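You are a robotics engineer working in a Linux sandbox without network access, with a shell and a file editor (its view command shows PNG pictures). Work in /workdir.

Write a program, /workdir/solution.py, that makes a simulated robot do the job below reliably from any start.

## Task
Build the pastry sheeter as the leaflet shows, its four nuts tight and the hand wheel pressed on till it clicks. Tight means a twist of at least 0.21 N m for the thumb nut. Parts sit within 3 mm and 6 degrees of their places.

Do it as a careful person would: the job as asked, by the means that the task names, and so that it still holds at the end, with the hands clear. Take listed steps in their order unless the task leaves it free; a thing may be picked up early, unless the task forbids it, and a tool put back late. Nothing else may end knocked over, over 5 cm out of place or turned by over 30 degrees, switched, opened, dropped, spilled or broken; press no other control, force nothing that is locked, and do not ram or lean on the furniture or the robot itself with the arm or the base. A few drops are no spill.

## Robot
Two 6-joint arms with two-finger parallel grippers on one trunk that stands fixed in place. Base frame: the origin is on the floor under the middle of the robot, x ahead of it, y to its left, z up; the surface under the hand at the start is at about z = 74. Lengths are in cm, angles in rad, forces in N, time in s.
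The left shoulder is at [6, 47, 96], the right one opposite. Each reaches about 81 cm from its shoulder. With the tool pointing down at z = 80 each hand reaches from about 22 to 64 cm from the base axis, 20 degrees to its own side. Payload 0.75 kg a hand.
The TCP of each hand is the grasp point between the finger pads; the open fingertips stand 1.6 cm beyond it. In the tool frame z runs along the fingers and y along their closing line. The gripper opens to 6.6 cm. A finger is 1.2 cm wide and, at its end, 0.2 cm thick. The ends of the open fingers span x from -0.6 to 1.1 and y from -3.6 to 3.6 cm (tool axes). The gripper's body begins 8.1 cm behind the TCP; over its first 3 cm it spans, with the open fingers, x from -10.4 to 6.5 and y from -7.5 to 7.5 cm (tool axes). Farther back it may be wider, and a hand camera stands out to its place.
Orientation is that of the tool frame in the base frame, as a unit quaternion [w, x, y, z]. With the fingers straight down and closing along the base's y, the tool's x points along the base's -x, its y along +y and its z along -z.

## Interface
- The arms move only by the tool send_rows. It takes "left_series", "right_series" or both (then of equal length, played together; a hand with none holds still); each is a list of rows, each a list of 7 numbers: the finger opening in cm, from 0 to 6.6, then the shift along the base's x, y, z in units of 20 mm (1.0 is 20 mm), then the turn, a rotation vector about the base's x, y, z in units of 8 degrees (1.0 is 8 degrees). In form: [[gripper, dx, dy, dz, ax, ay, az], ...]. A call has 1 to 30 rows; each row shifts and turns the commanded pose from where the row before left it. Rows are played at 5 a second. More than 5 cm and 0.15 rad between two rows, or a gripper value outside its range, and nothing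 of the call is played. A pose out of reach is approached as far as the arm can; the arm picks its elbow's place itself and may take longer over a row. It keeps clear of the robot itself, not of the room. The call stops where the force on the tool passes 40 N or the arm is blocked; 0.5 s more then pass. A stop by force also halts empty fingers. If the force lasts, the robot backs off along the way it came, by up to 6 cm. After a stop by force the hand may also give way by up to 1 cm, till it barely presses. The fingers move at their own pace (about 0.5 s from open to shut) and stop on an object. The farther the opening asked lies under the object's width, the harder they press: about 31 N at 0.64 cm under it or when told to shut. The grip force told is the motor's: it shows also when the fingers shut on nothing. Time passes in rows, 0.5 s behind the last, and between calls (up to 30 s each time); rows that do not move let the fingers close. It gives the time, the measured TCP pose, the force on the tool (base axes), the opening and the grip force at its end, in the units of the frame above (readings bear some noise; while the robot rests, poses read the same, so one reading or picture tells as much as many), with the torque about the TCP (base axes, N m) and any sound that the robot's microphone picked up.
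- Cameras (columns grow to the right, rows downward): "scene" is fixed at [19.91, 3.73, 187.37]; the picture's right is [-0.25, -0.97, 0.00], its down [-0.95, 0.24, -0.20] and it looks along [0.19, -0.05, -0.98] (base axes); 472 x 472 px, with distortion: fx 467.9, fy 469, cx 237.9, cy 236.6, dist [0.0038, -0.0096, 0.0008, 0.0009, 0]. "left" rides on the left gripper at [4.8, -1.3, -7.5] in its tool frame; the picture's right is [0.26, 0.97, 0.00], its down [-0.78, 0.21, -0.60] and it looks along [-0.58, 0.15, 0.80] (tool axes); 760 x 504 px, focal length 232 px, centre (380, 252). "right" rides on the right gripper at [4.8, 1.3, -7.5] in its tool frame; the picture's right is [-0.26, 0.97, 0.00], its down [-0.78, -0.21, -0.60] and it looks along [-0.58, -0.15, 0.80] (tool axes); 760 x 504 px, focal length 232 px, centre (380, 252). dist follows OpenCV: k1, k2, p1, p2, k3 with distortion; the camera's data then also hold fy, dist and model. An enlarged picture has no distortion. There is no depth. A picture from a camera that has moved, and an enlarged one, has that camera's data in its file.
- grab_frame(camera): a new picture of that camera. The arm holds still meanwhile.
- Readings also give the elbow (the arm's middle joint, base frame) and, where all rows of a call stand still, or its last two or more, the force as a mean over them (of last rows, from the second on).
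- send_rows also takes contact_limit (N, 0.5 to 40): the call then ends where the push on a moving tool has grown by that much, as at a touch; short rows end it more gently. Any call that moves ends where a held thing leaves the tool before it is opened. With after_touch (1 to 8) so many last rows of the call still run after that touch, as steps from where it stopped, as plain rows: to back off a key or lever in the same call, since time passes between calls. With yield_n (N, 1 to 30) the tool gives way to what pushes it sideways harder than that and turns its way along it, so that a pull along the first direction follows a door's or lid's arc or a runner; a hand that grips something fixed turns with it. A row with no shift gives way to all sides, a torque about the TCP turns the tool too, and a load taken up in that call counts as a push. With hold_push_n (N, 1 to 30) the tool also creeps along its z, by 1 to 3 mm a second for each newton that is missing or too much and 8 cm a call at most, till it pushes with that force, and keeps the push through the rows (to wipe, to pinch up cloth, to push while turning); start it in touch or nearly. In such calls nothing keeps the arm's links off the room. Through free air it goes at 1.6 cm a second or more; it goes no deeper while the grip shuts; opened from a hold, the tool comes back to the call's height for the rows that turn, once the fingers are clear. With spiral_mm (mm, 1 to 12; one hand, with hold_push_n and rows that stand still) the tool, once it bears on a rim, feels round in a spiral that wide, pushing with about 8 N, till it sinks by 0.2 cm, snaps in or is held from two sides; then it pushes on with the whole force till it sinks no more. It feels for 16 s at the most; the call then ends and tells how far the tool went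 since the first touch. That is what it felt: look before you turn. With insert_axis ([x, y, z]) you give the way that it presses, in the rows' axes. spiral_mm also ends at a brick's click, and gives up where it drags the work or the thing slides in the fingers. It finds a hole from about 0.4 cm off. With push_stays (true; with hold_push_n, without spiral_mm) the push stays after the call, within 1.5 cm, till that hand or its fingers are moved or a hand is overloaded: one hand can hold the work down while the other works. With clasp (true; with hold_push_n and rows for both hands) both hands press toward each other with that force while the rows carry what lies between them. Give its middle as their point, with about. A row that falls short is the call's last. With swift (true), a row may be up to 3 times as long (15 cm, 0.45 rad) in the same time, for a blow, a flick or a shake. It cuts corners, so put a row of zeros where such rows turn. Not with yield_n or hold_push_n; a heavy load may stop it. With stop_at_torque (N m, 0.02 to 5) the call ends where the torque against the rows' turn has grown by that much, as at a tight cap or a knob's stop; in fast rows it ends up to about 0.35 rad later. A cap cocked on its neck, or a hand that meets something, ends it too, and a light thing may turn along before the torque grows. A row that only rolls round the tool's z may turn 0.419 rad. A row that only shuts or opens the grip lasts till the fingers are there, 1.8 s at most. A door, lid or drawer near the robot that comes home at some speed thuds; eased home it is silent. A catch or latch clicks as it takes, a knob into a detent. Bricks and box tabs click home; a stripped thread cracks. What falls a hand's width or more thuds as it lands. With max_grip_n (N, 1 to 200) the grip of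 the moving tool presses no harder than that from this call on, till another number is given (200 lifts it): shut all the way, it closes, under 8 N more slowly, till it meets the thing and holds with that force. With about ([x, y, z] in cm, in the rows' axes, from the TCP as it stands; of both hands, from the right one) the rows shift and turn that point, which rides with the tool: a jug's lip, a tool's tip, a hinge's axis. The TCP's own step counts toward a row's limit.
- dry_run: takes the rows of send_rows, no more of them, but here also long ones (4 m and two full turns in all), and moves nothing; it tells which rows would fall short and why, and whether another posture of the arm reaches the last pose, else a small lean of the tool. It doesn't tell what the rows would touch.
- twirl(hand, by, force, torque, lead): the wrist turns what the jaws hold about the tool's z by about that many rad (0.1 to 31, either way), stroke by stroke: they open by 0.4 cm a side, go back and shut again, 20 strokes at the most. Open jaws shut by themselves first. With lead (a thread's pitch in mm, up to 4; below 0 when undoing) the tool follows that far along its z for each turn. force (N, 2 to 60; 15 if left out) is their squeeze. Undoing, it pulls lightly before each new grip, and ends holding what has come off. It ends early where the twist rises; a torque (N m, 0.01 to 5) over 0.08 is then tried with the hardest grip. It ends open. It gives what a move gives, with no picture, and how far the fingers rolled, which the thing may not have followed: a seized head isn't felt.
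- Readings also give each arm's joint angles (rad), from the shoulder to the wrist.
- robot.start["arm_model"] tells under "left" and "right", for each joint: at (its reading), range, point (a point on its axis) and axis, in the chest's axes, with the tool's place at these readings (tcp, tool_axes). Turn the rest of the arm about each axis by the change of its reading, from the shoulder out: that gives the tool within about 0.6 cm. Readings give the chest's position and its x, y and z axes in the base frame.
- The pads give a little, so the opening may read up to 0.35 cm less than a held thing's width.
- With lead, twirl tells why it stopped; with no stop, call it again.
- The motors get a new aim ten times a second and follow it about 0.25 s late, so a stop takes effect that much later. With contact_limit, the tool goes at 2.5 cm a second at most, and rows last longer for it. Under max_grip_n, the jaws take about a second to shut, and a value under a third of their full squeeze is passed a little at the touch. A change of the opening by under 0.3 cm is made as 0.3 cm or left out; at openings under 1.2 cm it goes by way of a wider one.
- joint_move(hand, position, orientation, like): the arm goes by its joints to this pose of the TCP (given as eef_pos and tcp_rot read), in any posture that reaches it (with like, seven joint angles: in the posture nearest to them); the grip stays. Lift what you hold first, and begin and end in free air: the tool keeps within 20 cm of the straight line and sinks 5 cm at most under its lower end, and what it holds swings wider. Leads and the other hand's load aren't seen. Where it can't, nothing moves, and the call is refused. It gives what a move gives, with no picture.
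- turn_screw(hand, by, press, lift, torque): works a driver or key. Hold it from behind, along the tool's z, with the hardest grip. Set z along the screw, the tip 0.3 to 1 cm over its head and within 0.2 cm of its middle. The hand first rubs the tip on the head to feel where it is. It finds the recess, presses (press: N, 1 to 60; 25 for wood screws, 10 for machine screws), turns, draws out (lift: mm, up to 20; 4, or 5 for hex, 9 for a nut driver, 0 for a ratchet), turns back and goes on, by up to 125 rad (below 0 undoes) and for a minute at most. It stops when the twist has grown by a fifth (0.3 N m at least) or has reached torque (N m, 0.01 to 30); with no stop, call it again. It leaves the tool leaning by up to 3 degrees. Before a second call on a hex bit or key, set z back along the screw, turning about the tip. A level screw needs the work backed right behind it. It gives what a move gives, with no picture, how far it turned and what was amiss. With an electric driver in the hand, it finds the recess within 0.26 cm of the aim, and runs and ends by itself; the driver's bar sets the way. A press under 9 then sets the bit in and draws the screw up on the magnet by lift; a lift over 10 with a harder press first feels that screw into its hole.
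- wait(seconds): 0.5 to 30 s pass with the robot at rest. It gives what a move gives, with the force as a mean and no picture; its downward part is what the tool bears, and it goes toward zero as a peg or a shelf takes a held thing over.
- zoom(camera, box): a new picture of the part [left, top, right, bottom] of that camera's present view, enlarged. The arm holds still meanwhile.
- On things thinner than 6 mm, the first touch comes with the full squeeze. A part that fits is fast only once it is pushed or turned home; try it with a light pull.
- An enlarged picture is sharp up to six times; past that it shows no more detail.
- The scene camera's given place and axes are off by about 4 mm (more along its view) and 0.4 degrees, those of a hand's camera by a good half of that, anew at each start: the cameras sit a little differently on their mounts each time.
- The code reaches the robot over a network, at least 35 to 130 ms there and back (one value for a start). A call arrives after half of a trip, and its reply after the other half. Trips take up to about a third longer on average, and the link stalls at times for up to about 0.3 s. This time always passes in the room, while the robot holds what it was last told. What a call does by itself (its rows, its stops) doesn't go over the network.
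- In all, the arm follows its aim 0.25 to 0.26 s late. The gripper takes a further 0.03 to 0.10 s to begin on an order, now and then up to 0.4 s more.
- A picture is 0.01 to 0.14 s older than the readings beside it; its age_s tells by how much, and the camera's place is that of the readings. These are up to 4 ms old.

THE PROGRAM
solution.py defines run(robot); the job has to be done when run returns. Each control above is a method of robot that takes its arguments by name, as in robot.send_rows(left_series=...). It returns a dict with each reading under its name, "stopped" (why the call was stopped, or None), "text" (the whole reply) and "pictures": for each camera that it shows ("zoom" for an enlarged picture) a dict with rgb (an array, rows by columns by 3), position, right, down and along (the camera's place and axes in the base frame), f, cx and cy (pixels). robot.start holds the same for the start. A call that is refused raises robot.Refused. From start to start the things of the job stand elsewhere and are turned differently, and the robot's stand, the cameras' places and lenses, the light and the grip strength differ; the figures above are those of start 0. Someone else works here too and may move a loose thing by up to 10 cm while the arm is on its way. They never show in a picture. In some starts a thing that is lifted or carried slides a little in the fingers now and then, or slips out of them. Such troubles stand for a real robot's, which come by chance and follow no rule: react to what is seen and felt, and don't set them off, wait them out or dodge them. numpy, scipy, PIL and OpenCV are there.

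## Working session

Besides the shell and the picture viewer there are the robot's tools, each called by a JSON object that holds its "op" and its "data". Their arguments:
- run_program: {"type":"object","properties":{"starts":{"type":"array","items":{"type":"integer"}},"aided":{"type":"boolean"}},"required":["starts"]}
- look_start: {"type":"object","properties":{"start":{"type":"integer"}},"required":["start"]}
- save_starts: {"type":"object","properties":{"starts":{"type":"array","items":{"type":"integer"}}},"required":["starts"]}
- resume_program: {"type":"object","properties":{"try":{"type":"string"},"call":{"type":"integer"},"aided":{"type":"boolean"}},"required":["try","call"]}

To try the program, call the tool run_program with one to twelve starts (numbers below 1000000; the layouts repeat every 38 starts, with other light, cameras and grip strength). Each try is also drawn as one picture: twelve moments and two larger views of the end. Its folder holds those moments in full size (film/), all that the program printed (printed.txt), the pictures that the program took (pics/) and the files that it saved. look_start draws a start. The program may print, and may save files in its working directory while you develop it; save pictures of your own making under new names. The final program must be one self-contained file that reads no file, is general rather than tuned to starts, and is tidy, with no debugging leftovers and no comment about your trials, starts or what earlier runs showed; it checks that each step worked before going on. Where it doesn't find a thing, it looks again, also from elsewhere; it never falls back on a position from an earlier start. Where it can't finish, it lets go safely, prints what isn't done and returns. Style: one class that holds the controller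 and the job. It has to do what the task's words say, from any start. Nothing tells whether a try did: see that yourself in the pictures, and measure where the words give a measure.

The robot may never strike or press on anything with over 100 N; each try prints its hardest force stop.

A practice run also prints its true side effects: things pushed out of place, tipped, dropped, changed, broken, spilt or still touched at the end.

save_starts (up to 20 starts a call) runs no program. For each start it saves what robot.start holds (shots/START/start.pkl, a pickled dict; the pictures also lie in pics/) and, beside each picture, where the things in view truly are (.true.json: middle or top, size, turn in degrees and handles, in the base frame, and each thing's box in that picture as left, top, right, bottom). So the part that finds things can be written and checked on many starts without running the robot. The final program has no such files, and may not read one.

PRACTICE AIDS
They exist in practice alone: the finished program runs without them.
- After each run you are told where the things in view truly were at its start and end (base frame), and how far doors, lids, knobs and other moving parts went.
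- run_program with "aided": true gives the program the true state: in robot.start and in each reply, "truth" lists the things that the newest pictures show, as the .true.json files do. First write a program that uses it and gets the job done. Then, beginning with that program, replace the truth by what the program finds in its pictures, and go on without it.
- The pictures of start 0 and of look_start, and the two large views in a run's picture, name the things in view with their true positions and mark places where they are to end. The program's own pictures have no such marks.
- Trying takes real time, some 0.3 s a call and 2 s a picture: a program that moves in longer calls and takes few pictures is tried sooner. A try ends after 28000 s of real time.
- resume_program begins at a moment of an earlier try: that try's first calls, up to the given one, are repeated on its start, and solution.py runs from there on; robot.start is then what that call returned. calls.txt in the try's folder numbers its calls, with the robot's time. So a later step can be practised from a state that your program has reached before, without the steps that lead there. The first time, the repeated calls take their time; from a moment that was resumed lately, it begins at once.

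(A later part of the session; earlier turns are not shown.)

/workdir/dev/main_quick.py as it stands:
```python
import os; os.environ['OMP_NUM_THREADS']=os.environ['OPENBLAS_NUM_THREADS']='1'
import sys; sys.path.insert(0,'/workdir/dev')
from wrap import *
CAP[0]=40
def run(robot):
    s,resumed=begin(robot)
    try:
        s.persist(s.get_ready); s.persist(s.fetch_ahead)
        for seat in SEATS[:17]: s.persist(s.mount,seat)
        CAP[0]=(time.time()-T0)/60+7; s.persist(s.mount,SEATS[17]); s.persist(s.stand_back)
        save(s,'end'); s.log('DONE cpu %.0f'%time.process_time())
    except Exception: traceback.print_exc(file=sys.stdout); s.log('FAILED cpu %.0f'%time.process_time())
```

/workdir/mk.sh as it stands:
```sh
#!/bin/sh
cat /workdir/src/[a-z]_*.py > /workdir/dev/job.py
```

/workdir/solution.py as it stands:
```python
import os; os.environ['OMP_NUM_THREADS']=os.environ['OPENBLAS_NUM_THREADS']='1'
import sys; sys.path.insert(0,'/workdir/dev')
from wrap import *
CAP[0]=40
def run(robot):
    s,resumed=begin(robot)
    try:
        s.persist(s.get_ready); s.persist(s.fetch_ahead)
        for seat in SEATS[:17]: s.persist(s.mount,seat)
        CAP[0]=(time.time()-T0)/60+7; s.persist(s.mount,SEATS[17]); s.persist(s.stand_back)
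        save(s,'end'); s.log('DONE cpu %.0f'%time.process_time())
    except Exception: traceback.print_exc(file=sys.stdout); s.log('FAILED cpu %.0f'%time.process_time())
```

```bash
cd /workdir && cat src/h_job.py
```

```text
    # ------------------------------------------------------------ handling a part

    def make_room(self, hand):
        """Park the other hand, and this one too if its commanded pose is no longer known."""
        for other in self.hands:
            if (other is not hand or hand.adrift) and not other.part:
                self.park(other)

    def lose(self, part, why):
        """Forget a part that is not where it should be."""
        self.misses.append((part.kind.name, part.pose[:2, 3]))
        if part.relays or not part.unsure:
            self.lost[part.kind.name] = part.pose[:2, 3]
        self.forget(part)
        raise RuntimeError(f"the {part.kind.name} {why}")

    def sight(self, hand, part, span):
        """Measure a part that rests, or that the other hand holds, from close by."""
        view, shape = self.close_view(hand, part, span + 0.7), part.kind.shape
        if self.holder(part):
            found = locate(view, shape, part.pose[None], span, doubt(2, 0.4))
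            if found.score < part.kind.sure - 0.08:
                raise RuntimeError(f"the {part.kind.name} is not to be seen in the other hand")
        else:
            headings = (0,) if span < 2 or part.kind is NUT and abs(part.pose[2, 2]) > 0.9 else part.kind.headings
            found = locate(view, shape, poses_round(part.pose, headings), span, ANYHOW if part.stray else LEVEL)
            if span > 2 and (part.unsure or part.stray and found.score < part.kind.sure + 0.05):
                middle, found.score = carry(part.pose, shape.bounds[:1, :3])[0], found.score + 0.04
                other = self.make_out(view, part.kind, middle, 3.0, [part], [found] * part.unsure)
                if other.score > max(found.score, part.kind.sure + 0.05):
                    found, part.stray = other, True
            if found.score < part.kind.sure - (0 if span > 2 else 0.06):
                self.lose(part, "is not where it was")
        if span >= 1 and part.stray:
            found.pose = tell_apart(view, part.kind, found)
        part.pose = min(found.pose @ part.kind.alike, key=lambda pose: apart(pose, part.pose)[1])
        part.unsure, part.doubt = False, 0.0

    def grips(self, hand, grasp):
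        return max(grasp.width - 0.6 if grasp.square is None else 0, 0.5) < self.width(hand) < grasp.width + 0.6

    def feel(self, hand):
        """Measure how the part lies in the fingers, unless they hide it."""
        part, grasp = hand.part, hand.grasp
        if not self.grips(hand, grasp):
            raise RuntimeError(f"the {part.kind.name} is not in the fingers")
        part.pose = self.held_pose(hand)
        holds = inverse(np.array([grasp.pose] + [grasp.square] * (grasp.square is not None)))
        for span, tilt, margin in ((0.9, 7, 0.04), (2.5, 35, 0), (2.5, 98, -0.06)):
            tilts = turn(1, sorted(range(-tilt, tilt + 1, 7), key=abs))
            poses = self.tool(hand) @ shift(*PAD) @ tilts[:, None] @ shift(*-PAD) @ holds
            corners = carry(poses, part.kind.shape.corners).reshape(-1, 3)
            view = self.aimed_at(self.hand_view(hand, corners, span + 0.3), part)
            prior = doubt((0.8, 6, 0.8), (0.6, 0.1, 0.6), view.tool) if grasp.square is None else doubt(10, 0.6)
            found = locate(view, part.kind.shape, poses.reshape(-1, 4, 4), span, prior, view.tool[:3, ::2].T)
            if span < 1 and len(visible_edges(view, part.kind.shape, part.pose).points) < 30:
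                return
            if found.score > part.kind.sure + margin and found.seen > 25:
                hand.grasp = changed(grasp, pose=inverse(found.pose) @ view.tool, cost=0.0)
                part.pose = found.pose
                return
        raise RuntimeError(f"the {part.kind.name} lies oddly in the fingers")

    def grasp_cost(self, hand, part, grasp):
        return approach(hand, grasp, site(part.kind, surfaced(part)[None], self.world(), TAKING)).cost

    def pick(self, hand, part, pose, grasp):
        """Take a part from where it rests, or from the other hand; pose is the one that the grasp refers to.

        If the part lies otherwise than was thought, it is left for a new choice of grasp.
        """
        part.pose, giver = pose, self.holder(part)
        way = -(pose @ grasp.pose)[:3, 2] if giver else UP
        self.make_room(hand)
        self.set_jaws(hand, spread_for(grasp, 1.2))
        self.travel(hand, lifted(pose @ grasp.pose, 5.0, way))
        hand.way_out, cost = way, self.grasp_cost(hand, part, grasp)
        self.sight(hand, part, 1.0 if giver else 3.0)
        changes = np.r_[apart(pose, part.pose), self.grasp_cost(hand, part, grasp) - cost]
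        if not giver and (self.claim_seat(part) or (changes > (1.5, 8, 20)).any()):
            return
        if apart(pose, part.pose)[1] > 90:
            giver.grasp.pose, giver.grasp.final = inverse(part.pose) @ self.tool(giver), False
            raise RuntimeError(f"the {part.kind.name} is the other way round")
        self.slide(hand, lifted(part.pose @ grasp.pose, 2.6, way), learn=True)
        self.sight(hand, part, 0.6)
        tool = part.pose @ grasp.pose
        self.settle(hand, lifted(tool, 2.0, way), 0.12, way)
        self.slide(hand, lifted(tool, 0.5, way))
        if apart(self.tool(hand), tool)[0] > 1.1:
            raise RuntimeError(f"the fingers do not get round the {part.kind.name}")
        self.settle(hand, tool, 0.1, way)
        if grasp.sink:
            self.slide(hand, lifted(tool, -grasp.sink))
        self.set_jaws(hand, 0.0)
        if not self.grips(hand, grasp):
            self.set_jaws(hand, spread_for(grasp, 1.2))
            if not giver:
                self.lose(part, "was not between the fingers")
            raise RuntimeError(f"the fingers missed the {part.kind.name}")
        hand.part, hand.grasp = part, changed(grasp, pose=inverse(part.pose) @ self.tool(hand))
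        hand.way_out = UP
        if giver:
            self.let_go(giver, -self.tool(giver)[:3, 2], 5.0, 1.2)
        else:
            self.lift(hand)
        self.feel(hand)

    def lift(self, hand):
        """Raise the part that has just been gripped.  What the arm cannot raise from there is left lying."""
        start, moment = self.tool(hand), moments(self.joints(hand), hand.part.kind.mass)[0]
        self.slide(hand, lifted(start, 3.0), 1.5)
        if self.height_over(hand, start) < 1.0 and moment > SAFE_MOMENT - 1:
            hand.strength = moment - 1
            self.slide(hand, start)
            self.let_go(hand, UP, 4.0, 1.2)
            raise RuntimeError(f"the {hand.side} arm is too weak at this reach")

    def let_go(self, hand, way, rise, slack):
        tool, grasp = self.tool(hand), hand.grasp
        hand.part = hand.grasp = None
        self.set_jaws(hand, spread_for(grasp, slack))
        self.slide(hand, lifted(tool, rise, way), 1.5)

    def set_down(self, hand, spot, measure=True):
        """Put the held part on the table."""
        self.make_room(hand)
        part, pose = hand.part, spot.pose
        self.travel(hand, lifted(pose @ hand.grasp.pose, 3.0))
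        if measure:
            self.feel(hand)
        tool = lifted(pose @ hand.grasp.pose, max(spot.fall - 0.3, 0))
        self.slide(hand, lifted(tool, 0.6), learn=measure)
        self.slide(hand, lifted(tool, 0.05))
        part.pose, part.unsure = pose, not (measure and hand.grasp.final)
        part.stray = part.unsure or pose[2, 2] < 0.9
        part.relays += 1
        self.let_go(hand, UP, max(4.0, carry(pose, part.kind.shape.corners)[:, 2].max() + 3 - tool[2, 3]), 0.6)

    def put_away(self, hand, measure=True):
        """Put the held part on the table, as upright as its grasp allows, or else just as it hangs."""
        way = approach(hand, hand.grasp, self.resting_site(hand.part))
        if way.pose is None:
            tool = lifted(FINGERS_DOWN, self.hand_shape(hand).corners[:, 2].max() + 0.2)
            way = approach(hand, hand.grasp, self.resting_site(hand.part, [tool @ inverse(hand.grasp.pose)]))
            measure = False
        if way.pose is None:
            raise RuntimeError(f"the {hand.part.kind.name} cannot be put down")
        self.set_down(hand, way, measure)

    def nudge(self, part):
        """Push a part that cannot be gripped where it lies with the fingertips."""
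        push = self.plan_nudge(part)
        if push is None:
            self.lose(part, "is out of reach")
        hand = push.hand
        self.make_room(hand)
        self.set_jaws(hand, 0.0)
        self.travel(hand, lifted(push.tool, 3.0))
        self.settle(hand, lifted(push.tool, 2.0), 0.2)
        self.slide(hand, lifted(push.tool, 0.5))
        self.settle(hand, push.tool, 0.1)
        self.slide(hand, lifted(push.tool, push.touch + push.distance, push.way), 0.5)
        part.pose, part.relays = lifted(part.pose, push.distance, push.way), part.relays + 1
        part.stray, part.unsure, part.doubt = True, True, 3.0
        self.slide(hand, lifted(self.tool(hand), 4.0, UP - 0.15 * push.way))

    def hand_over(self, hand, meeting):
        self.make_room(hand)
        self.travel(hand, meeting.pose @ hand.grasp.pose)
        self.feel(hand)
        hand.part.relays += 1
        self.pick(meeting.taker, hand.part, hand.part.pose @ meeting.turn, meeting.take)

    # ------------------------------------------------------------ mounting a part

    def line_up(self, hand, seat):
        """Bring the held part to just before its seat; returns the tool's pose for the part seated, and the fall."""
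        self.make_room(hand)
        place = seat_site(seat, self.base, self.world())
        way = approach(hand, hand.grasp, place)
        if way.pose is None:
            raise RuntimeError(f"the {seat.kind.name} cannot be brought to its seat")
        local = inverse(self.base) @ way.pose
        self.travel(hand, lifted(way.pose @ hand.grasp.pose @ shift(0, way.aside, 0), seat.entry + 1.5, place.way))
        hand.way_out = place.way
        for _ in range(3):
            base = self.sight_base(hand, 0.3, doubt((0.05, 0.05, 0.06), 0.025))
            if base.score < 0.2 and base.seen > 100:
                self.knocked = True
                raise RuntimeError("the base is not where it was")
            self.feel(hand)
            tool = (base.pose if base.seen > 50 else self.base) @ local @ hand.grasp.pose
            error = step_between(self.tool(hand), tool)
            self.slide(hand, lifted(tool, seat.entry + 0.8, place.way), learn=True)
            if length(np.cross(error[3:], place.way)) < 0.4 and length(error[:3]) < 0.04:
                break
        self.settle(hand, lifted(tool, seat.entry + 0.25, place.way), way=place.way)
        return tool, way.fall

    def height_over(self, hand, tool):
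        return (self.tool(hand) - tool)[:3, 3] @ hand.way_out

    def lower(self, hand, tool, seat, end):
        """Move the held part along its pins to a height over its seat, feeling for the holes where it bears.

        A part that had to be felt in, or that is small enough to give way in the fingers, is then looked at.
        """
        part, seated, searches = hand.part, tool @ inverse(hand.grasp.pose), 0
        while self.height_over(hand, tool) > end + 0.2:
            height = self.height_over(hand, tool)
            goal = max(height - (0.9 if height > seat.entry - 2 else 2.5), end - 0.1)
            self.slide(hand, lifted(tool, goal), 0.6)
            if self.height_over(hand, tool) > goal + 0.3:
                if self.height_over(hand, tool) < min(end + 0.8, seat.fall + 0.3):
                    break
                if searches == 3:
                    raise RuntimeError(f"the {part.kind.name} does not go on")
                self.seek(hand, UP)
                searches += 1
        if searches or part.kind is NUT:
            self.feel(hand)
            miss = step_between(seated, part.pose)
            if length(miss[3:5]) > (0.25 if part.kind is NUT else 0.45) or miss[5] > max(seat.entry - 0.25, 0.35):
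                raise RuntimeError(f"the {part.kind.name} has missed its pins")

    def insert(self, hand, seat):
        """Lower the held part over its pins, and let go.  If it slips out just there, it may still be seated."""
        part, pose = hand.part, self.base @ seat.pose
        try:
            tool, fall = self.line_up(hand, seat)
            self.lower(hand, tool, seat, fall)
            if seat.kind is LONG_ROLLER:
                self.settle(hand, lifted(tool, fall))
        except RuntimeError:
            if self.width(hand) > 0.5 or length((self.held_pose(hand) - pose)[:2, 3]) > 0.7:
                raise
        rise = max(4.0, seat.entry + 1 + (pose - self.held_pose(hand))[2, 3])
        part.pose, part.seat = pose, seat
        self.let_go(hand, UP, rise, 0.6)
        self.check_seated(hand, part)

    def clicked(self):
        return re.search(r"heard:.*(snap|click)", self.reading["text"])

    def press_on(self, hand, seat):
        """Push the held wheel onto the axle until it clicks, and try it with a light pull."""
        tool, _ = self.line_up(hand, seat)
        wheel, way = hand.part, hand.way_out
        self.slide(hand, lifted(tool, seat.entry - 0.3, way), 0.6)
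        for force in (10, 20, 26, 30, 30):
            self.seek(hand, way, force if self.height_over(hand, tool) < seat.entry - 0.6 else 10)
            if not self.clicked() and self.height_over(hand, tool) < 0.7:
                self.thrust(hand, -min(force + 10, 35) * way)
            if self.clicked():
                break
            if length(np.cross(step_between(tool, self.tool(hand))[3:], way)) > 0.8:
                raise RuntimeError("the hand wheel has missed the axle")
        else:
            raise RuntimeError("the hand wheel does not click")
        self.slide(hand, lifted(self.tool(hand), np.clip(-self.height_over(hand, tool), 0.1, 0.3), way))
        self.feel(hand)
        wheel.seat, wheel.fast = seat, True
        back = -self.tool(hand)[:3, 2]
        self.let_go(hand, back + max(0.3 - back @ way, 0) * way, 4.0, 0.6)

    def claim_seat(self, part):
        """Count a loose part as mounted if it lies on a seat."""
        for seat in self.open_seats(part.kind):
            if self.is_on(seat, part.pose):
                part.pose, part.seat = self.base @ seat.pose, seat
        return part.seat

    def check_seated(self, hand, part):
        """A part that is not seen to lie on its seat counts as loose again.  Black shows but faintly on the base."""
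        seat, shape = part.seat, part.kind.shape
        poses = lifted(part.pose, np.arange(0, seat.entry + 0.5, 0.5))
        found = Record(score=-1.0)
        for afar in (False, True):
            if afar:
                self.look_from_above(hand, part.pose[:3, 3], 3 * shape.bounds[0, 3] + 8)
            view = self.aimed_at(self.hand_view(hand, carry(poses[[0, -1]], shape.corners).reshape(-1, 3)), part)
            found = best_fit([found, self.fit_on(view, seat), locate(view, shape, poses, 0.3, doubt(3, 0.4))])
            if found.score >= part.kind.sure:
                break
        if found.score < part.kind.sure - 0.18 * (part.kind is BLACK and self.is_on(seat, found.pose)):
            self.lose(part, "is not to be seen on its seat")
        if not self.is_on(seat, found.pose, 0.4):
            part.pose, part.seat, part.stray, part.doubt = found.pose, None, True, 3.0 * (found.score < 0.65)

    def coax(self, part, seat):
        """Set the fingertips on a part that has caught just over its seat, and draw it towards its lower end."""
        rest, top = self.base @ seat.pose, part.kind.shape.corners[:16, 2].max()
        spot = frame(rest[:3, :3], part.pose[:3, 3] + top * UP)
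        place = site(NUT, spot[None], self.world(without=[part]), (0.0,))
        touches = grasps([(x, 0, 0.7) for x in (-1.6, 1.6)], 1.4, leans=range(-30, 31, 10))
        way = least(next(ways(hand, touches, [place]), None) for hand in self.hands)
        if way is None:
            self.lose(part, "is out of reach")
        hand, tool = way.hand, spot @ way.grasp.pose
        self.make_room(hand)
        self.set_jaws(hand, way.grasp.width)
        self.travel(hand, lifted(tool, 2.0))
        self.settle(hand, lifted(tool, 1.0), 0.15)
        self.slide(hand, lifted(tool, -0.7), 0.6)
        self.slide(hand, lifted(lifted(tool, -0.7), -1.8 * np.sign(part.pose[2, 0]), part.pose[:3, 0]), 0.4)
        self.slide(hand, lifted(tool, seat.entry + 1), 1.5)
        part.pose, part.seat = rest, seat
        self.check_seated(hand, part)

    def mount(self, seat):
        """Bring a part to its seat, by way of another grasp if need be."""
        for _ in range(14):
            held = [hand.part for hand in self.hands if hand.part]
            if not (held or self.part_on(seat)):
                self.search(seat.kind)
            if self.part_on(seat):
                return
            parts = [part for part in self.loose() if part.kind is seat.kind]
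            parts = held or [part for part in parts if part.stray] or parts
            plan = self.plan(parts, seat) if parts[0].kind is seat.kind else None
            if plan is None and not held and parts[0].relays < 5:
                plan = least(self.picks(parts[0], self.world(), 1, self.resting_site(parts[0])))
            if plan is None and held:
                self.put_away(self.holder(held[0]))
            elif plan is None and length((parts[0].pose - self.base @ seat.pose)[:2, 3]) < 1.5:
                self.coax(parts[0], seat)
            elif plan is None:
                self.nudge(parts[0])
            elif not held:
                self.pick(plan.hand, plan.part, plan.pose, plan.grasp)
            elif plan.meeting and plan.meeting.taker:
                self.hand_over(plan.hand, plan.meeting)
            elif plan.meeting:
                self.set_down(plan.hand, plan.meeting)
            elif seat.kind is WHEEL:
                self.press_on(plan.hand, seat)
            else:
                self.insert(plan.hand, seat)
        raise RuntimeError(f"the {seat.kind.name} does not get to its place")

    def fetch_ahead(self):
        """Bring nearer the parts that the growing machine would put out of reach."""
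        for part in self.loose():
            seat = [seat for seat in SEATS if seat.kind is part.kind][-1]
            now, later = (self.pick_cost(part, world) for world in (self.world(), machine_before(seat, self.base)))
            if part.kind.stand or part.doubt > 2 or later <= min(now + 4, 10):
                continue
            for _ in range(4):
                plan = self.plan([part], seat, ahead=True)
                if plan and self.holder(part):
                    self.set_down(plan.hand, plan.meeting)
                    break
                if plan:
                    self.pick(plan.hand, part, plan.pose, plan.grasp)
                elif self.pick_cost(part, self.world()) >= HOPELESS and self.plan_nudge(part):
                    self.nudge(part)
            if self.holder(part):
                self.put_away(self.holder(part))

    # ------------------------------------------------------------ tightening a nut

    def thread_left(self, hand, nut):
        """Measure a nut on its post; returns how far it has still to go."""
        foot = self.base @ lifted(nut.seat.pose, -THREAD_LENGTH)
        found = locate(self.close_view(hand, nut), NUT.shape, lifted(foot, np.arange(0, 1.5, 0.3)), 0.3,
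                       doubt((3, 3, 20), (0.1, 0.1, 1)))
        if found.score < 0.3:
            self.lose(nut, "is not on its post")
        nut.pose = shift(*found.pose[:2, 3], max(found.pose[2, 3], foot[2, 3]))
        return nut.pose[2, 3] - foot[2, 3]

    def swing(self, stroke, nut, start, end):
        """Move the hand about the nut's axis between two angles of a stroke, following the thread."""
        angles = np.linspace(start, end, int(abs(end - start) / 0.28) + 2)[1:]
        tools = nut.pose @ spin(2, -angles) @ stroke.grasp
        tools[:, 2, 3] -= PITCH * angles / (2 * np.pi)
        self.follow(stroke.hand, self.posture(stroke.hand, tools))

    def screw(self, stroke, nut, twists, step):
        """Turn the gripped nut through a stroke, noting the twists, until it is tight or the fingers slip on it.

        Returns the angle and the highest twist that was reached, over the wrist's own friction.
        """
        hand, angle, peak = stroke.hand, 0.0, 0.0
        while angle < stroke.arc and peak < TIGHT:
            idle = np.clip(np.median(twists[:20]), 0.02, 0.12)
            goal = min(angle + (0.1 if max(twists[-3:]) > idle + 0.12 else step), stroke.arc)
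            self.swing(stroke, nut, angle, goal)
            angle, tool = goal, self.tool(hand)
            twists.append(tool[:3, 2] @ self.reading[hand.side + "_wrist_torque"] / tool[2, 2])
            peak = max(peak, np.mean(twists[-stroke.samples:]) - idle)
            if length((tool @ inverse(stroke.grasp) - nut.pose)[:2, 3]) > 0.4:
                break
        return angle, peak

    def tighten(self, nut):
        """Run a nut down its thread, stroke by stroke, until it is tight."""
        foot = shift(*nut.pose[:2, 3], TABLE + THREAD_FOOT)
        nut.pose, twists = lifted(foot, THREAD_LENGTH), [0.08]
        world = self.world(without=[nut])
        stroke = max((best_stroke(hand, foot, world) for hand in self.hands), key=lambda stroke: stroke.worth)
        if not stroke.worth:
            raise RuntimeError("no hand can turn the nut")
        hand, near_misses = stroke.hand, 0
        self.make_room(hand)
        self.set_jaws(hand, NUT_OPENING)
        self.travel(hand, lifted(nut.pose @ stroke.grasp, 3.0))
        left = self.thread_left(hand, nut)
        self.settle(hand, lifted(nut.pose @ stroke.grasp, 1.8), 0.15)
        for _ in range(int(70 / stroke.arc)):
            self.settle(hand, nut.pose @ stroke.grasp, 0.12)
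            self.set_jaws(hand, 0.0, 32)
            angle, peak = self.screw(stroke, nut, twists, 1.1 if left > 0.36 else 0.4)
            self.set_jaws(hand, NUT_OPENING)
            left = self.thread_left(hand, nut)
            near_misses += peak > LEAST_TIGHT and left < 0.28
            if left < 0.28 and (peak >= TIGHT or near_misses >= 3):
                nut.fast = True
                self.slide(hand, lifted(self.tool(hand), 4.0), 1.5)
                return
            self.swing(stroke, nut, angle, 0.0)
        raise RuntimeError("a thumb nut does not get tight")

    # ------------------------------------------------------------ the job

    def recover(self):
        """Let go of what is stuck, draw the hands back, take stock of what they hold, and look at everything again."""
        for hand in self.hands:
            if hand.part and (self.width(hand) < 0.5 or hand.stops > 2):
                self.lost[hand.part.kind.name] = self.held_pose(hand)[:2, 3]
                self.forget(hand.part)
                hand.part = hand.grasp = None
            if not (hand.part or hand.opening):
                self.set_jaws(hand, self.width(hand) + 1.2)
        for hand in sorted(self.hands, key=lambda hand: bool(hand.part)):
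            if self.tool(hand)[2, 3] < 98:
                self.slide(hand, lifted(self.tool(hand), 4.0, hand.way_out))
            hand.way_out = UP
        for hand in self.hands:
            try:
                if hand.part:
                    self.feel(hand)
            except RuntimeError:
                self.put_away(hand, measure=False)
        if self.parts and not any(self.overtaxed(hand) for hand in self.hands):
            self.survey()

    def persist(self, step, *arguments):
        """Do a step, and try again after each trouble."""
        for attempt in range(12):
            try:
                if attempt:
                    self.recover()
                return step(*arguments)
            except (RuntimeError, ValueError, IndexError, cv2.error, self.robot.Refused) as trouble:
                reason = trouble
                print("Trouble:", reason)
        raise RuntimeError(reason)

    def part_on(self, seat):
        return next((part for part in self.parts if part.seat is seat), None)

    def done(self, seat):
        return self.part_on(seat) and (seat.kind is not NUT or self.part_on(seat).fast)

    def complete(self, seat):
        self.mount(seat)
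        if not self.done(seat):
            self.tighten(self.part_on(seat))

    def get_ready(self):
        self.base, self.parts = None, []
        self.wake()
        self.find_base()
        self.calibrate()
        self.survey()
        self.map_scenery()

    def empty_hands(self):
        for hand in self.hands:
            if hand.part:
                self.put_away(hand, measure=False)

    def stand_back(self):
        self.empty_hands()
        for hand in self.hands:
            self.park(hand)

    def build(self):
        try:
            self.persist(self.get_ready)
            self.persist(self.fetch_ahead)
            for seat in SEATS:
                self.persist(self.complete, seat)
            print("The sheeter is built.")
        except (RuntimeError, LookupError) as trouble:
            print(f"Giving up: {trouble}.  Not done:", ", ".join(s.kind.name for s in SEATS if not self.done(s)))
            with suppress(RuntimeError):
                self.recover()
        with suppress(RuntimeError):
            self.persist(self.stand_back)


def run(robot):
    Sheeter(robot).build()
```

```bash
cd /workdir && cat src/e_motion.py; ls runs/051_start23/*.pkl runs/051_start29/*.pkl runs/051_start9/*.pkl | grep state | tail -70 | grep -E 's17|press'
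```

```text
class Sheeter:
    """The controller of both arms and the job that they do."""

    def __init__(self, robot):
        self.robot, self.reading = robot, robot.start
        self.hands = [self.new_hand(side) for side in SHOULDER]
        self.base, self.parts, self.stands = None, [], []
        self.bare = self.scenery = np.zeros(GROUND.shape[:2], bool)
        self.scene_error, self.misses, self.lost, self.knocked = np.eye(4), [], {}, False
        self.lenses = {camera: Record(focal=picture["f"], centre=np.array([picture["cx"], picture["cy"]]),
                                      size=np.array(picture["rgb"].shape[1::-1]))
                       for camera, picture in robot.start["pictures"].items()}

    def new_hand(self, side):
        hand = Record(side=side, offsets=np.zeros(6), skew=np.eye(4), opening=WIDEST, far_edge=FAR_EDGE,
                      floor=np.full(GROUND.shape[:2], TABLE), strength=FULL_MOMENT, way_out=UP, part=None, grasp=None,
                      sightings=[], stops=0, adrift=False)
        hand.aim = self.joints(hand)
        hand.mount = inverse(tool_at(side, hand.aim)) @ camera_pose(self.reading["pictures"][side])
        return hand

    # ------------------------------------------------------------ moving

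    def joints(self, hand):
        """The joint angles, made finer by the other readings."""
        side, reading = hand.side, self.reading
        rough = np.delete(reading[side + "_joint angles"], 2) * JOINT_SIGNS[side]
        trials = rough + 1e-5 * np.eye(7, 6, -1)
        elbow, _, tool = arm_frames(side, trials)
        rotation = Rotation.from_quat(np.roll(reading[side + "_tcp_rot"], -1)).as_matrix()
        misfit = np.c_[(tool[:, :3, 3] - reading[side + "_eef_pos"]) / 0.012,
                       (elbow[:, :3, 3] - reading[side + "_elbow"]) / 0.015,
                       (tool[:, :3, :3] - rotation).reshape(7, 9) / 0.0012, (trials - rough) / 0.0008]
        return rough - np.linalg.lstsq((misfit[1:] - misfit[0]).T / 1e-5, misfit[0], rcond=None)[0]

    def tool(self, hand):
        """Where the tool truly is."""
        return tool_at(hand.side, self.joints(hand) + hand.offsets)

    def posture(self, hand, tool, limit=FULL_STRETCH + 0.4):
        return joints_for(hand.side, tool, limit)[0] - hand.offsets

    def width(self, hand):
        return self.reading[hand.side + "_grip_width"]

    def send(self, hand, aims, **options):
        """Command the joint angles, one row each.  A stop raises RuntimeError."""
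        for first in range(0, len(aims), 30):
            batch = np.array([hand.aim, *aims[first:first + 30]])
            tools = tool_at(hand.side, batch)
            steps = [step_between(a, b) for a, b in zip(tools, tools[1:])]
            rows = [np.r_[hand.opening, step[3:] / 2, np.degrees(step[:3]) / 8].tolist() for step in steps]
            self.reading = self.robot.send_rows(**{hand.side + "_series": rows}, **options)
            hand.aim = batch[-1]
            hand.stops = hand.stops + 1 if re.search("force|blocked", self.reading["stopped"] or "") else 0
            self.knocked |= hand.stops > 0
            short = re.search(r"short by ([\d.]+) cm and ([\d.]+) rad", self.reading["text"])
            if self.reading["stopped"] or short and float(short[1]) + 8 * float(short[2]) > 0.5:
                hand.aim = self.joints(hand)
                for each in self.hands:
                    each.adrift = True
                raise RuntimeError(self.reading["stopped"] or f"the {hand.side} arm fell short")

    def seek(self, hand, way, force=6):
        """Press against the way out and feel round in a spiral until the held part sinks."""
        self.reading = self.robot.send_rows(**{hand.side + "_series": [[hand.opening, 0, 0, 0, 0, 0, 0]] * 2},
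                                            hold_push_n=force, spiral_mm=4, insert_axis=(-way).tolist())
        hand.aim, hand.adrift = self.joints(hand), True

    def thrust(self, hand, force):
        """Press for a moment, each joint bearing just its share of the force so that none strains against another."""
        joints = self.joints(hand)
        tips = tool_at(hand.side, joints + 1e-5 * np.eye(7, 6, -1))[:, :3, 3]
        give = (tips[1:] - tips[0]) / 1e-3 @ force / STIFFNESS
        idle = joints + joint_play(joints, 0.0)[0]
        shares = np.interp(np.arange(13), (0, 5, 8, 12), (0, 1, 1, 0))
        with suppress(RuntimeError):
            self.send(hand, [*np.linspace(hand.aim, idle, 3)[1:], *(idle + np.outer(shares, give))])

    def set_jaws(self, hand, opening, force=200):
        if opening != hand.opening:
            hand.opening = float(min(opening, WIDEST))
            self.send(hand, [hand.aim] * 2, max_grip_n=force)
            if 0 < opening < self.width(hand) - 0.6:
                self.set_jaws(hand, self.width(hand) + 1.2)
                raise RuntimeError(f"something is between the fingers of the {hand.side} hand")

    def follow(self, hand, postures, pace=4.0, learn=False):
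        """Go through the postures at pace cm a row, leading each joint's command by its friction."""
        here, aims = self.joints(hand), [hand.aim]
        for goal in postures:
            sense = np.sign(goal - here) * (np.abs(goal - here) * JOINT_LEVERS > 0.025)
            here = np.where(sense, goal, here)
            middle, half = joint_play(here, hand.part.kind.mass if hand.part else 0.0)
            fine = np.linspace(aims[-1], here + middle + sense * half, 41)
            tools = tool_at(hand.side, fine)
            change = np.abs(fine[1] - fine[0])
            effort = np.maximum.reduce([
                length(np.diff(tools[:, :3, 3], axis=0), axis=1) / pace,
                length(np.diff(tools[:, :3, :3], axis=0), axis=(1, 2)) / np.sqrt(2) / min(0.14, pace / 8),
                change[1:3].max() / np.interp(fine[1:, 2], (0.6, 1.0, 1.4), (0.02, 0.05, 0.15)),
                np.full(40, change.max() / 0.2 + 1e-9)])
            spent = np.r_[0, np.cumsum(effort)]
            shares = np.interp(np.linspace(0, spent[-1], int(spent[-1]) + 2)[1:], spent, np.linspace(0, 1, 41))
            aims += list(fine[0] + np.outer(shares, fine[-1] - fine[0]))
        self.send(hand, aims[1:] + [aims[-1]])
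        if learn:
            hand.aim = hand.aim - 0.6 * np.clip(here - self.joints(hand), -0.5 / JOINT_LEVERS, 0.5 / JOINT_LEVERS)

    def overtaxed(self, hand):
        """Whether the shoulder may be too weak to raise the held part at this reach."""
        return bool(hand.part) and moments(self.joints(hand), hand.part.kind.mass)[0] > SAFE_MOMENT

    def eased(self, hand, goal):
        """A goal that is not meant to lift, sunk and tilted a little so that an overtaxed shoulder need not rise."""
        if not self.overtaxed(hand) or (goal - self.tool(hand))[2, 3] > 1.5:
            return goal
        axis = np.cross(UP, goal[:3, 3] - SHOULDER[hand.side])
        steps = np.linspace(0, np.r_[0.04 * axis / length(axis), -0.4 * UP], 30)
        goals = np.array([nudged(goal, step) for step in steps])
        return goals[min(np.sum(self.posture(hand, goals)[:, 1] < self.joints(hand)[1]), len(goals) - 1)]

    def slide(self, hand, goal, pace=1.0, learn=False):
        """Move the tool in a straight line."""
        start = self.tool(hand)
        step = step_between(start, self.eased(hand, goal))
        count = int(max(length(step[3:]) / pace, length(step[:3]) / 0.1)) + 1
        tools = np.array([nudged(start, step * k / count) for k in range(1, count + 1)])
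        self.follow(hand, self.posture(hand, tools), pace * 2.5, learn)

    def settle(self, hand, goal, tolerance=0.08, way=UP):
        """Slide to a pose in free air and correct until the readings agree, across the way above all."""
        for _ in range(5):
            error = step_between(self.tool(hand), self.eased(hand, goal))
            if max(length(np.cross(error[3:], way)), length(error[3:]) / 2.5, 8 * length(error[:3])) < tolerance:
                break
            self.slide(hand, goal, 0.8, learn=True)

    def standing(self, stands=True, without=()):
        """Shapes and poses of all that is known to stand on the table."""
        things = [(part.kind.shape, part.pose) for part in self.parts
                  if not self.holder(part) and all(part is not other for other in without)]
        return things + self.stands * stands + ([] if self.base is None else [(BASE.shape, self.base)])

    def world(self, hand=None, without=()):
        """All that stands in the way; for a given hand, the other hand does too."""
        others = [(self.hand_shape(other), self.tool(other)) for other in self.hands if hand and other is not hand]
        return join(sketch(), *(moved(*thing) for thing in self.standing(without=without) + others))

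    def holder(self, part):
        return next((hand for hand in self.hands if hand.part is part), None)

    def held_pose(self, hand):
        return self.tool(hand) @ inverse(hand.grasp.pose)

    def hand_shape(self, hand):
        shape = gripper(round(max(hand.opening, self.width(hand)), 1))
        return join(shape, moved(hand.part.kind.shape, inverse(hand.grasp.pose))) if hand.part else shape

    def travel(self, hand, goal, margin=2.0):
        """Go to a tool pose by the lowest way that keeps clear of everything: up, across, and down.

        A hand that is hemmed in first draws back, along its fingers or towards its shoulder.
        """
        start, shape, world = self.tool(hand), self.hand_shape(hand), self.world(hand)
        ends = clearance(shape, np.array([start, goal]), world, margin)

        def gap(postures):
            tools = tool_at(hand.side, postures + hand.offsets)
            return min(clearance(shape, tools[k:k + 6], world, margin).min() for k in range(0, len(tools), 6))

        def climb(tool, level, back=np.zeros(3)):
            rise = max(level - tool[2, 3] - back[2], 0)
            tools = lifted(tool, np.linspace(0, 1, int(length(back) / 2.5) + 1), back)
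            tools = np.r_[tools[:-1], lifted(tools[-1], np.linspace(0, rise, int(np.ceil(rise / 3)) + 1))]
            postures = self.posture(hand, tools, max(58.0, joints_for(hand.side, tool)[1]))
            return np.clip(np.unwrap(postures, axis=0), -3.0, 3.0)

        best, home = Record(spare=-np.inf), (SHOULDER[hand.side] - start[:3, 3]) * (0.15, 0.15, 0)
        for back, level in product((np.zeros(3), -7 * start[:3, 2], home), (0, 84, 88, 92, 96, 100, 105, 112)):
            up, down = climb(start, level, back), climb(goal, level)
            across = np.linspace(up[-1], down[-1], int((np.abs(up[-1] - down[-1]) * JOINT_LEVERS).sum() / 2.5) + 2)
            spare = min(gap(across) - 0.9 * margin, gap(up) - 0.7 * ends[0] + 0.3, gap(down) - 0.7 * ends[1] + 0.3)
            if spare > best.spare + 0.05:
                best = Record(spare=spare, legs=(up[1:], across[-1:], down[-2::-1]))
            if spare >= 0 or level == 112 and best.spare > -0.4 * margin:
                break
        if best.spare < 0.2 - 0.9 * margin:
            raise RuntimeError(f"the {hand.side} arm has no clear way")
        for leg in best.legs:
            if len(leg):
                self.follow(hand, leg, 3.5 if hand.part else 4.5)

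    def parking(self, hand, angle=80):
        inward = -np.sign(SHOULDER[hand.side][1])
        return shift(*SHOULDER[hand.side]) @ turn(2, angle * inward) @ shift(24, 0, 5) @ FINGERS_DOWN

    def park(self, hand):
        """Fold the arm over the robot's own platform, out of the way and out of the picture."""
        if apart(self.tool(hand), self.parking(hand))[0] > 6:
            self.travel(hand, self.parking(hand), 3.0)
            hand.adrift = True
        if hand.adrift:
            self.take_command(hand, TABLE)

    def take_command(self, hand, lowest):
        """Send a hand in free air to a pose near its own, so that its commanded pose is known."""
        tool = self.tool(hand)
        aim = self.posture(hand, lifted(tool, max(lowest - tool[2, 3], 0.5)), 57.0)
        tool = tool_at(hand.side, aim)
        quaternion = np.roll(Rotation.from_matrix(tool[:3, :3]).as_quat(), 1)
        try:
            self.reading = self.robot.joint_move(hand=hand.side, position=tool[:3, 3].tolist(),
                                                 orientation=quaternion.tolist())
            hand.aim, hand.adrift = aim, False
        except self.robot.Refused:
            print(f"the {hand.side} arm stays where it is")

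    def wake(self):
        for hand in self.hands:
            self.take_command(hand, 103.0)
        for hand in self.hands:
            self.park(hand)
runs/051_start23/state_0762_s17.pkl
runs/051_start23/state_0772_s17.pkl
runs/051_start23/state_0782_s17.pkl
runs/051_start23/state_0792_s17.pkl
runs/051_start23/state_0802_s17.pkl
runs/051_start23/state_0812_s17.pkl
runs/051_start23/state_0822_s17.pkl
runs/051_start23/state_0832_s17.pkl
runs/051_start23/state_0842_s17.pkl
runs/051_start23/state_0852_s17.pkl
runs/051_start29/state_0672_s17.pkl
runs/051_start29/state_0689_s17.pkl
runs/051_start29/state_0778_s17.pkl
runs/051_start29/state_0788_s17.pkl
runs/051_start29/state_0798_s17.pkl
runs/051_start29/state_0808_s17.pkl
runs/051_start29/state_0818_s17.pkl
runs/051_start29/state_0828_s17.pkl
runs/051_start29/state_0838_s17.pkl
runs/051_start29/state_0848_s17.pkl
runs/051_start29/state_0858_s17.pkl
runs/051_start29/state_0869_s17.pkl
```

```bash
cd /workdir && ./mk.sh && ls dev/resume.txt dev/keepviews 2>&1; cp dev/main_quick.py solution.py; df -h . | tail -1; du -sh runs
```

```text
ls: cannot access 'dev/resume.txt': No such file or directory
ls: cannot access 'dev/keepviews': No such file or directory
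/dev/vda        252G   14G   68G  17% /
12G	runs
```

{"op": "run_program", "data": {"starts": [9,23,29,11]}}

```text
start 9: the program ran to its end; ended at 1156 s after 818 calls; force stops 0; side effects: none; picture: runs/052_start9/film.png
truly, at the start (base frame, cm): sheeter base middle [51.5, -15.0, 81.1], turned -3.0 degrees; black bearing block middle [31.7, -27.0, 76.1], turned -110.0 degrees; black bearing block middle [33.2, -36.9, 76.1], turned -113.0 degrees; red bearing block middle [65.3, -37.5, 76.2], turned -170.0 degrees; red bearing block middle [30.9, -14.4, 76.2], turned 78.0 degrees; white bearing block middle [33.4, -48.2, 75.2], turned -85.0 degrees; white bearing block middle [33.2, -53.5, 75.2], turned -80.0 degrees; long-axle roller middle [30.4, 16.2, 77.0], turned 180.0 degrees; short-axle roller middle [38.0, 17.7, 77.0], turned 180.0 degrees; steel dough bed middle [49.6, 11.1, 75.4], turned -53.0 degrees; yellow dough guide middle [61.0, -28.1, 74.9], turned -112.0 degrees; steel dough bed middle [56.8, 16.5, 75.4], turned -53.0 degrees; yellow dough guide middle [59.7, -38.5, 74.9], turned 174.0 degrees; bridge plate middle [44.1, -39.2, 75.5], turned -88.0 degrees; thumb nut middle [38.1, 1.1, 74.7], turned 142.0 degrees; thumb nut middle [36.7, -7.9, 74.7], turned 84.0 degrees
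truly, at the end (base frame, cm): sheeter base middle [51.5, -15.0, 81.1], turned -3.0 degrees; black bearing block middle [60.3, -15.4, 77.5], turned 177.0 degrees; black bearing block middle [42.6, -14.6, 77.5], turned 177.0 degrees; red bearing block middle [42.6, -14.6, 81.8], turned 177.0 degrees; red bearing block middle [60.2, -15.4, 81.8], turned -3.0 degrees; white bearing block middle [60.2, -15.4, 85.2], turned 177.0 degrees; white bearing block middle [42.6, -14.6, 85.2], turned 177.0 degrees; long-axle roller middle [52.7, -15.0, 79.6], turned -93.0 degrees; short-axle roller middle [51.6, -15.0, 84.0], turned 87.0 degrees; steel dough bed middle [51.8, -9.5, 81.2], turned 177.0 degrees; yellow dough guide middle [45.3, -20.2, 82.4], turned 176.0 degrees; steel dough bed middle [51.3, -20.5, 81.2], turned 177.0 degrees; yellow dough guide middle [57.2, -20.8, 82.4], turned 178.0 degrees; bridge plate middle [51.5, -14.9, 87.9], turned -3.0 degrees; thumb nut middle [60.2, -18.2, 88.5], turned 124.0 degrees; thumb nut middle [60.4, -12.6, 88.5], turned 109.0 degrees

start 23: the program ran to its end; ended at 1318 s after 836 calls; force stops 1, the hardest at 40 N; side effects: none; picture: runs/052_start23/film.png
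truly, at the start (base frame, cm): sheeter base middle [46.7, 12.6, 81.1], turned -7.0 degrees; black bearing block middle [26.0, -2.8, 76.1], turned 85.0 degrees; black bearing block middle [26.7, 2.6, 76.1], turned -93.0 degrees; red bearing block middle [27.0, -13.2, 76.2], turned -96.0 degrees; red bearing block middle [28.5, -17.5, 76.2], turned -90.0 degrees; white bearing block middle [29.3, -22.9, 75.2], turned -96.0 degrees; white bearing block middle [30.7, -28.8, 75.2], turned -93.0 degrees; long-axle roller middle [26.0, 37.2, 77.0], turned -171.0 degrees; short-axle roller middle [33.3, 39.8, 77.0], turned -171.0 degrees; steel dough bed middle [44.5, 43.3, 75.4], turned -84.0 degrees; yellow dough guide middle [44.3, -4.0, 74.9], turned 90.0 degrees; steel dough bed middle [53.4, 44.2, 75.4], turned -84.0 degrees; yellow dough guide middle [59.2, -28.6, 74.9], turned 86.0 degrees; bridge plate middle [43.0, -18.6, 75.5], turned -103.0 degrees; thumb nut middle [24.6, 8.0, 74.7], turned -114.0 degrees; thumb nut middle [31.0, 14.2, 74.7], turned 153.0 degrees
truly, at the end (base frame, cm): sheeter base middle [46.7, 12.6, 81.1], turned -7.0 degrees; black bearing block middle [37.9, 13.7, 77.5], turned -7.0 degrees; red bearing block middle [37.9, 13.7, 81.8], turned 173.0 degrees; white bearing block middle [38.0, 13.7, 85.2], turned 173.0 degrees; long-axle roller middle [48.0, 12.4, 79.6], turned 83.0 degrees; short-axle roller middle [46.9, 12.6, 84.0], turned -97.0 degrees; steel dough bed middle [47.4, 18.1, 81.2], turned -7.0 degrees; yellow dough guide middle [40.1, 7.8, 82.4], turned 173.0 degrees; steel dough bed middle [46.1, 7.1, 81.2], turned -7.0 degrees; yellow dough guide middle [51.9, 6.3, 82.4], turned -7.0 degrees; bridge plate middle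 [46.8, 12.5, 87.9], turned -7.0 degrees; thumb nut middle [38.4, 16.5, 88.5], turned 124.0 degrees; thumb nut middle [37.7, 10.9, 88.5], turned 72.0 degrees; thumb nut middle [55.8, 14.2, 88.5], turned -125.0 degrees; thumb nut middle [55.1, 8.7, 88.5], turned 121.0 degrees; hand wheel middle [30.8, 10.0, 74.9], turned 83.0 degrees

start 29: the program ran to its end; ended at 1201 s after 802 calls; force stops 1, the hardest at 40 N; side effects: sh wheel is still touched; picture: runs/052_start29/film.png
truly, at the start (base frame, cm): sheeter base middle [43.2, 6.0, 81.1], turned -1.0 degrees; black bearing block middle [30.6, -7.4, 76.1], turned 109.0 degrees; black bearing block middle [27.1, -15.5, 76.1], turned -110.0 degrees; red bearing block middle [29.3, -22.8, 76.2], turned -102.0 degrees; red bearing block middle [26.5, -31.2, 76.2], turned -78.0 degrees; white bearing block middle [51.9, -31.6, 75.2], turned -31.0 degrees; white bearing block middle [25.6, -38.5, 75.2], turned -90.0 degrees; long-axle roller middle [24.8, 29.6, 77.0], turned -177.0 degrees; short-axle roller middle [32.3, 31.4, 77.0], turned -177.0 degrees; steel dough bed middle [45.8, 29.6, 75.4], turned -96.0 degrees; yellow dough guide middle [56.8, -11.8, 74.9], turned 78.0 degrees; steel dough bed middle [54.8, 28.7, 75.4], turned -96.0 degrees; yellow dough guide middle [59.7, -30.7, 74.9], turned 112.0 degrees; bridge plate middle [39.9, -23.5, 75.5], turned -92.0 degrees; thumb nut middle [28.5, 11.9, 74.7], turned -11.0 degrees; thumb nut middle [26.9, -1.5, 74.7], turned 45.0 degrees
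truly, at the end (base frame, cm): sheeter base middle [43.2, 6.0, 81.1], turned -1.0 degrees; black bearing block middle [52.0, 5.9, 77.5], turned -1.0 degrees; black bearing block middle [34.3, 6.1, 77.5], turned 179.0 degrees; red bearing block middle [52.0, 5.9, 81.8], turned -1.0 degrees; red bearing block middle [34.3, 6.1, 81.8], turned 179.0 degrees; white bearing block middle [52.0, 5.9, 85.2], turned -180.0 degrees; white bearing block middle [34.4, 6.2, 85.2], turned 179.0 degrees; long-axle roller middle [44.4, 6.0, 79.6], turned -90.0 degrees; short-axle roller middle [43.3, 6.0, 84.0], turned -91.0 degrees; steel dough bed middle [43.3, 11.5, 81.2], turned -1.0 degrees; yellow dough guide middle [49.2, 0.3, 82.4], turned 179.0 degrees; steel dough bed middle [43.2, 0.5, 81.2], turned -1.0 degrees; yellow dough guide middle [37.1, 0.5, 82.4], turned 180.0 degrees; bridge plate middle [43.3, 6.0, 87.9], turned -1.0 degrees; thumb nut middle [52.0, 3.1, 88.5], turned 27.0 degrees; thumb nut middle [34.4, 8.9, 88.5], turned 158.0 degrees

start 11: the program ran to its end; ended at 1258 s after 796 calls; force stops 7, the hardest at 40 N; side effects: none; picture: runs/052_start11/film.png
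truly, at the start (base frame, cm): sheeter base middle [46.9, 2.2, 81.1], turned -91.0 degrees; black bearing block middle [46.5, -12.8, 76.1], turned -87.0 degrees; black bearing block middle [34.2, -18.8, 76.1], turned -98.0 degrees; red bearing block middle [33.0, -13.1, 76.2], turned -96.0 degrees; red bearing block middle [33.9, -26.5, 76.2], turned -110.0 degrees; white bearing block middle [32.7, -33.3, 75.2], turned -86.0 degrees; white bearing block middle [30.7, -38.5, 75.2], turned -80.0 degrees; long-axle roller middle [32.1, 28.6, 77.0], turned -178.0 degrees; short-axle roller middle [39.7, 30.4, 77.0], turned -178.0 degrees; steel dough bed middle [51.4, 34.5, 75.4], turned -104.0 degrees; yellow dough guide middle [61.5, -5.6, 74.9], turned 102.0 degrees; steel dough bed middle [60.1, 32.4, 75.4], turned -104.0 degrees; yellow dough guide middle [63.7, -23.2, 74.9], turned 172.0 degrees; bridge plate middle [44.7, -27.6, 75.5], turned -85.0 degrees; thumb nut middle [29.6, 3.0, 74.7], turned 147.0 degrees; thumb nut middle [46.7, 21.3, 74.7], turned -178.0 degrees
truly, at the end (base frame, cm): sheeter base middle [46.9, 2.2, 81.1], turned -91.0 degrees; black bearing block middle [47.0, 11.1, 77.5], turned 89.0 degrees; black bearing block middle [46.7, -6.5, 77.5], turned 89.0 degrees; red bearing block middle [46.7, -6.6, 81.8], turned 89.0 degrees; red bearing block middle [47.0, 11.1, 81.8], turned 89.0 degrees; white bearing block middle [46.7, -6.6, 85.2], turned 89.0 degrees; white bearing block middle [47.0, 11.1, 85.2], turned -91.0 degrees; long-axle roller middle [46.8, 0.6, 79.6], turned 179.0 degrees; short-axle roller middle [46.8, 2.3, 84.0], turned -1.0 degrees; steel dough bed middle [52.3, 2.2, 81.2], turned 89.0 degrees; yellow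 dough guide middle [41.3, -3.7, 82.4], turned 90.0 degrees; steel dough bed middle [41.3, 2.3, 81.2], turned -91.0 degrees; yellow dough guide middle [41.4, 8.2, 82.4], turned -91.0 degrees; bridge plate middle [46.9, 2.2, 87.9], turned 89.0 degrees; thumb nut middle [49.5, -6.6, 88.5], turned 96.0 degrees; thumb nut middle [44.2, 11.1, 88.5], turned -34.0 degrees
```

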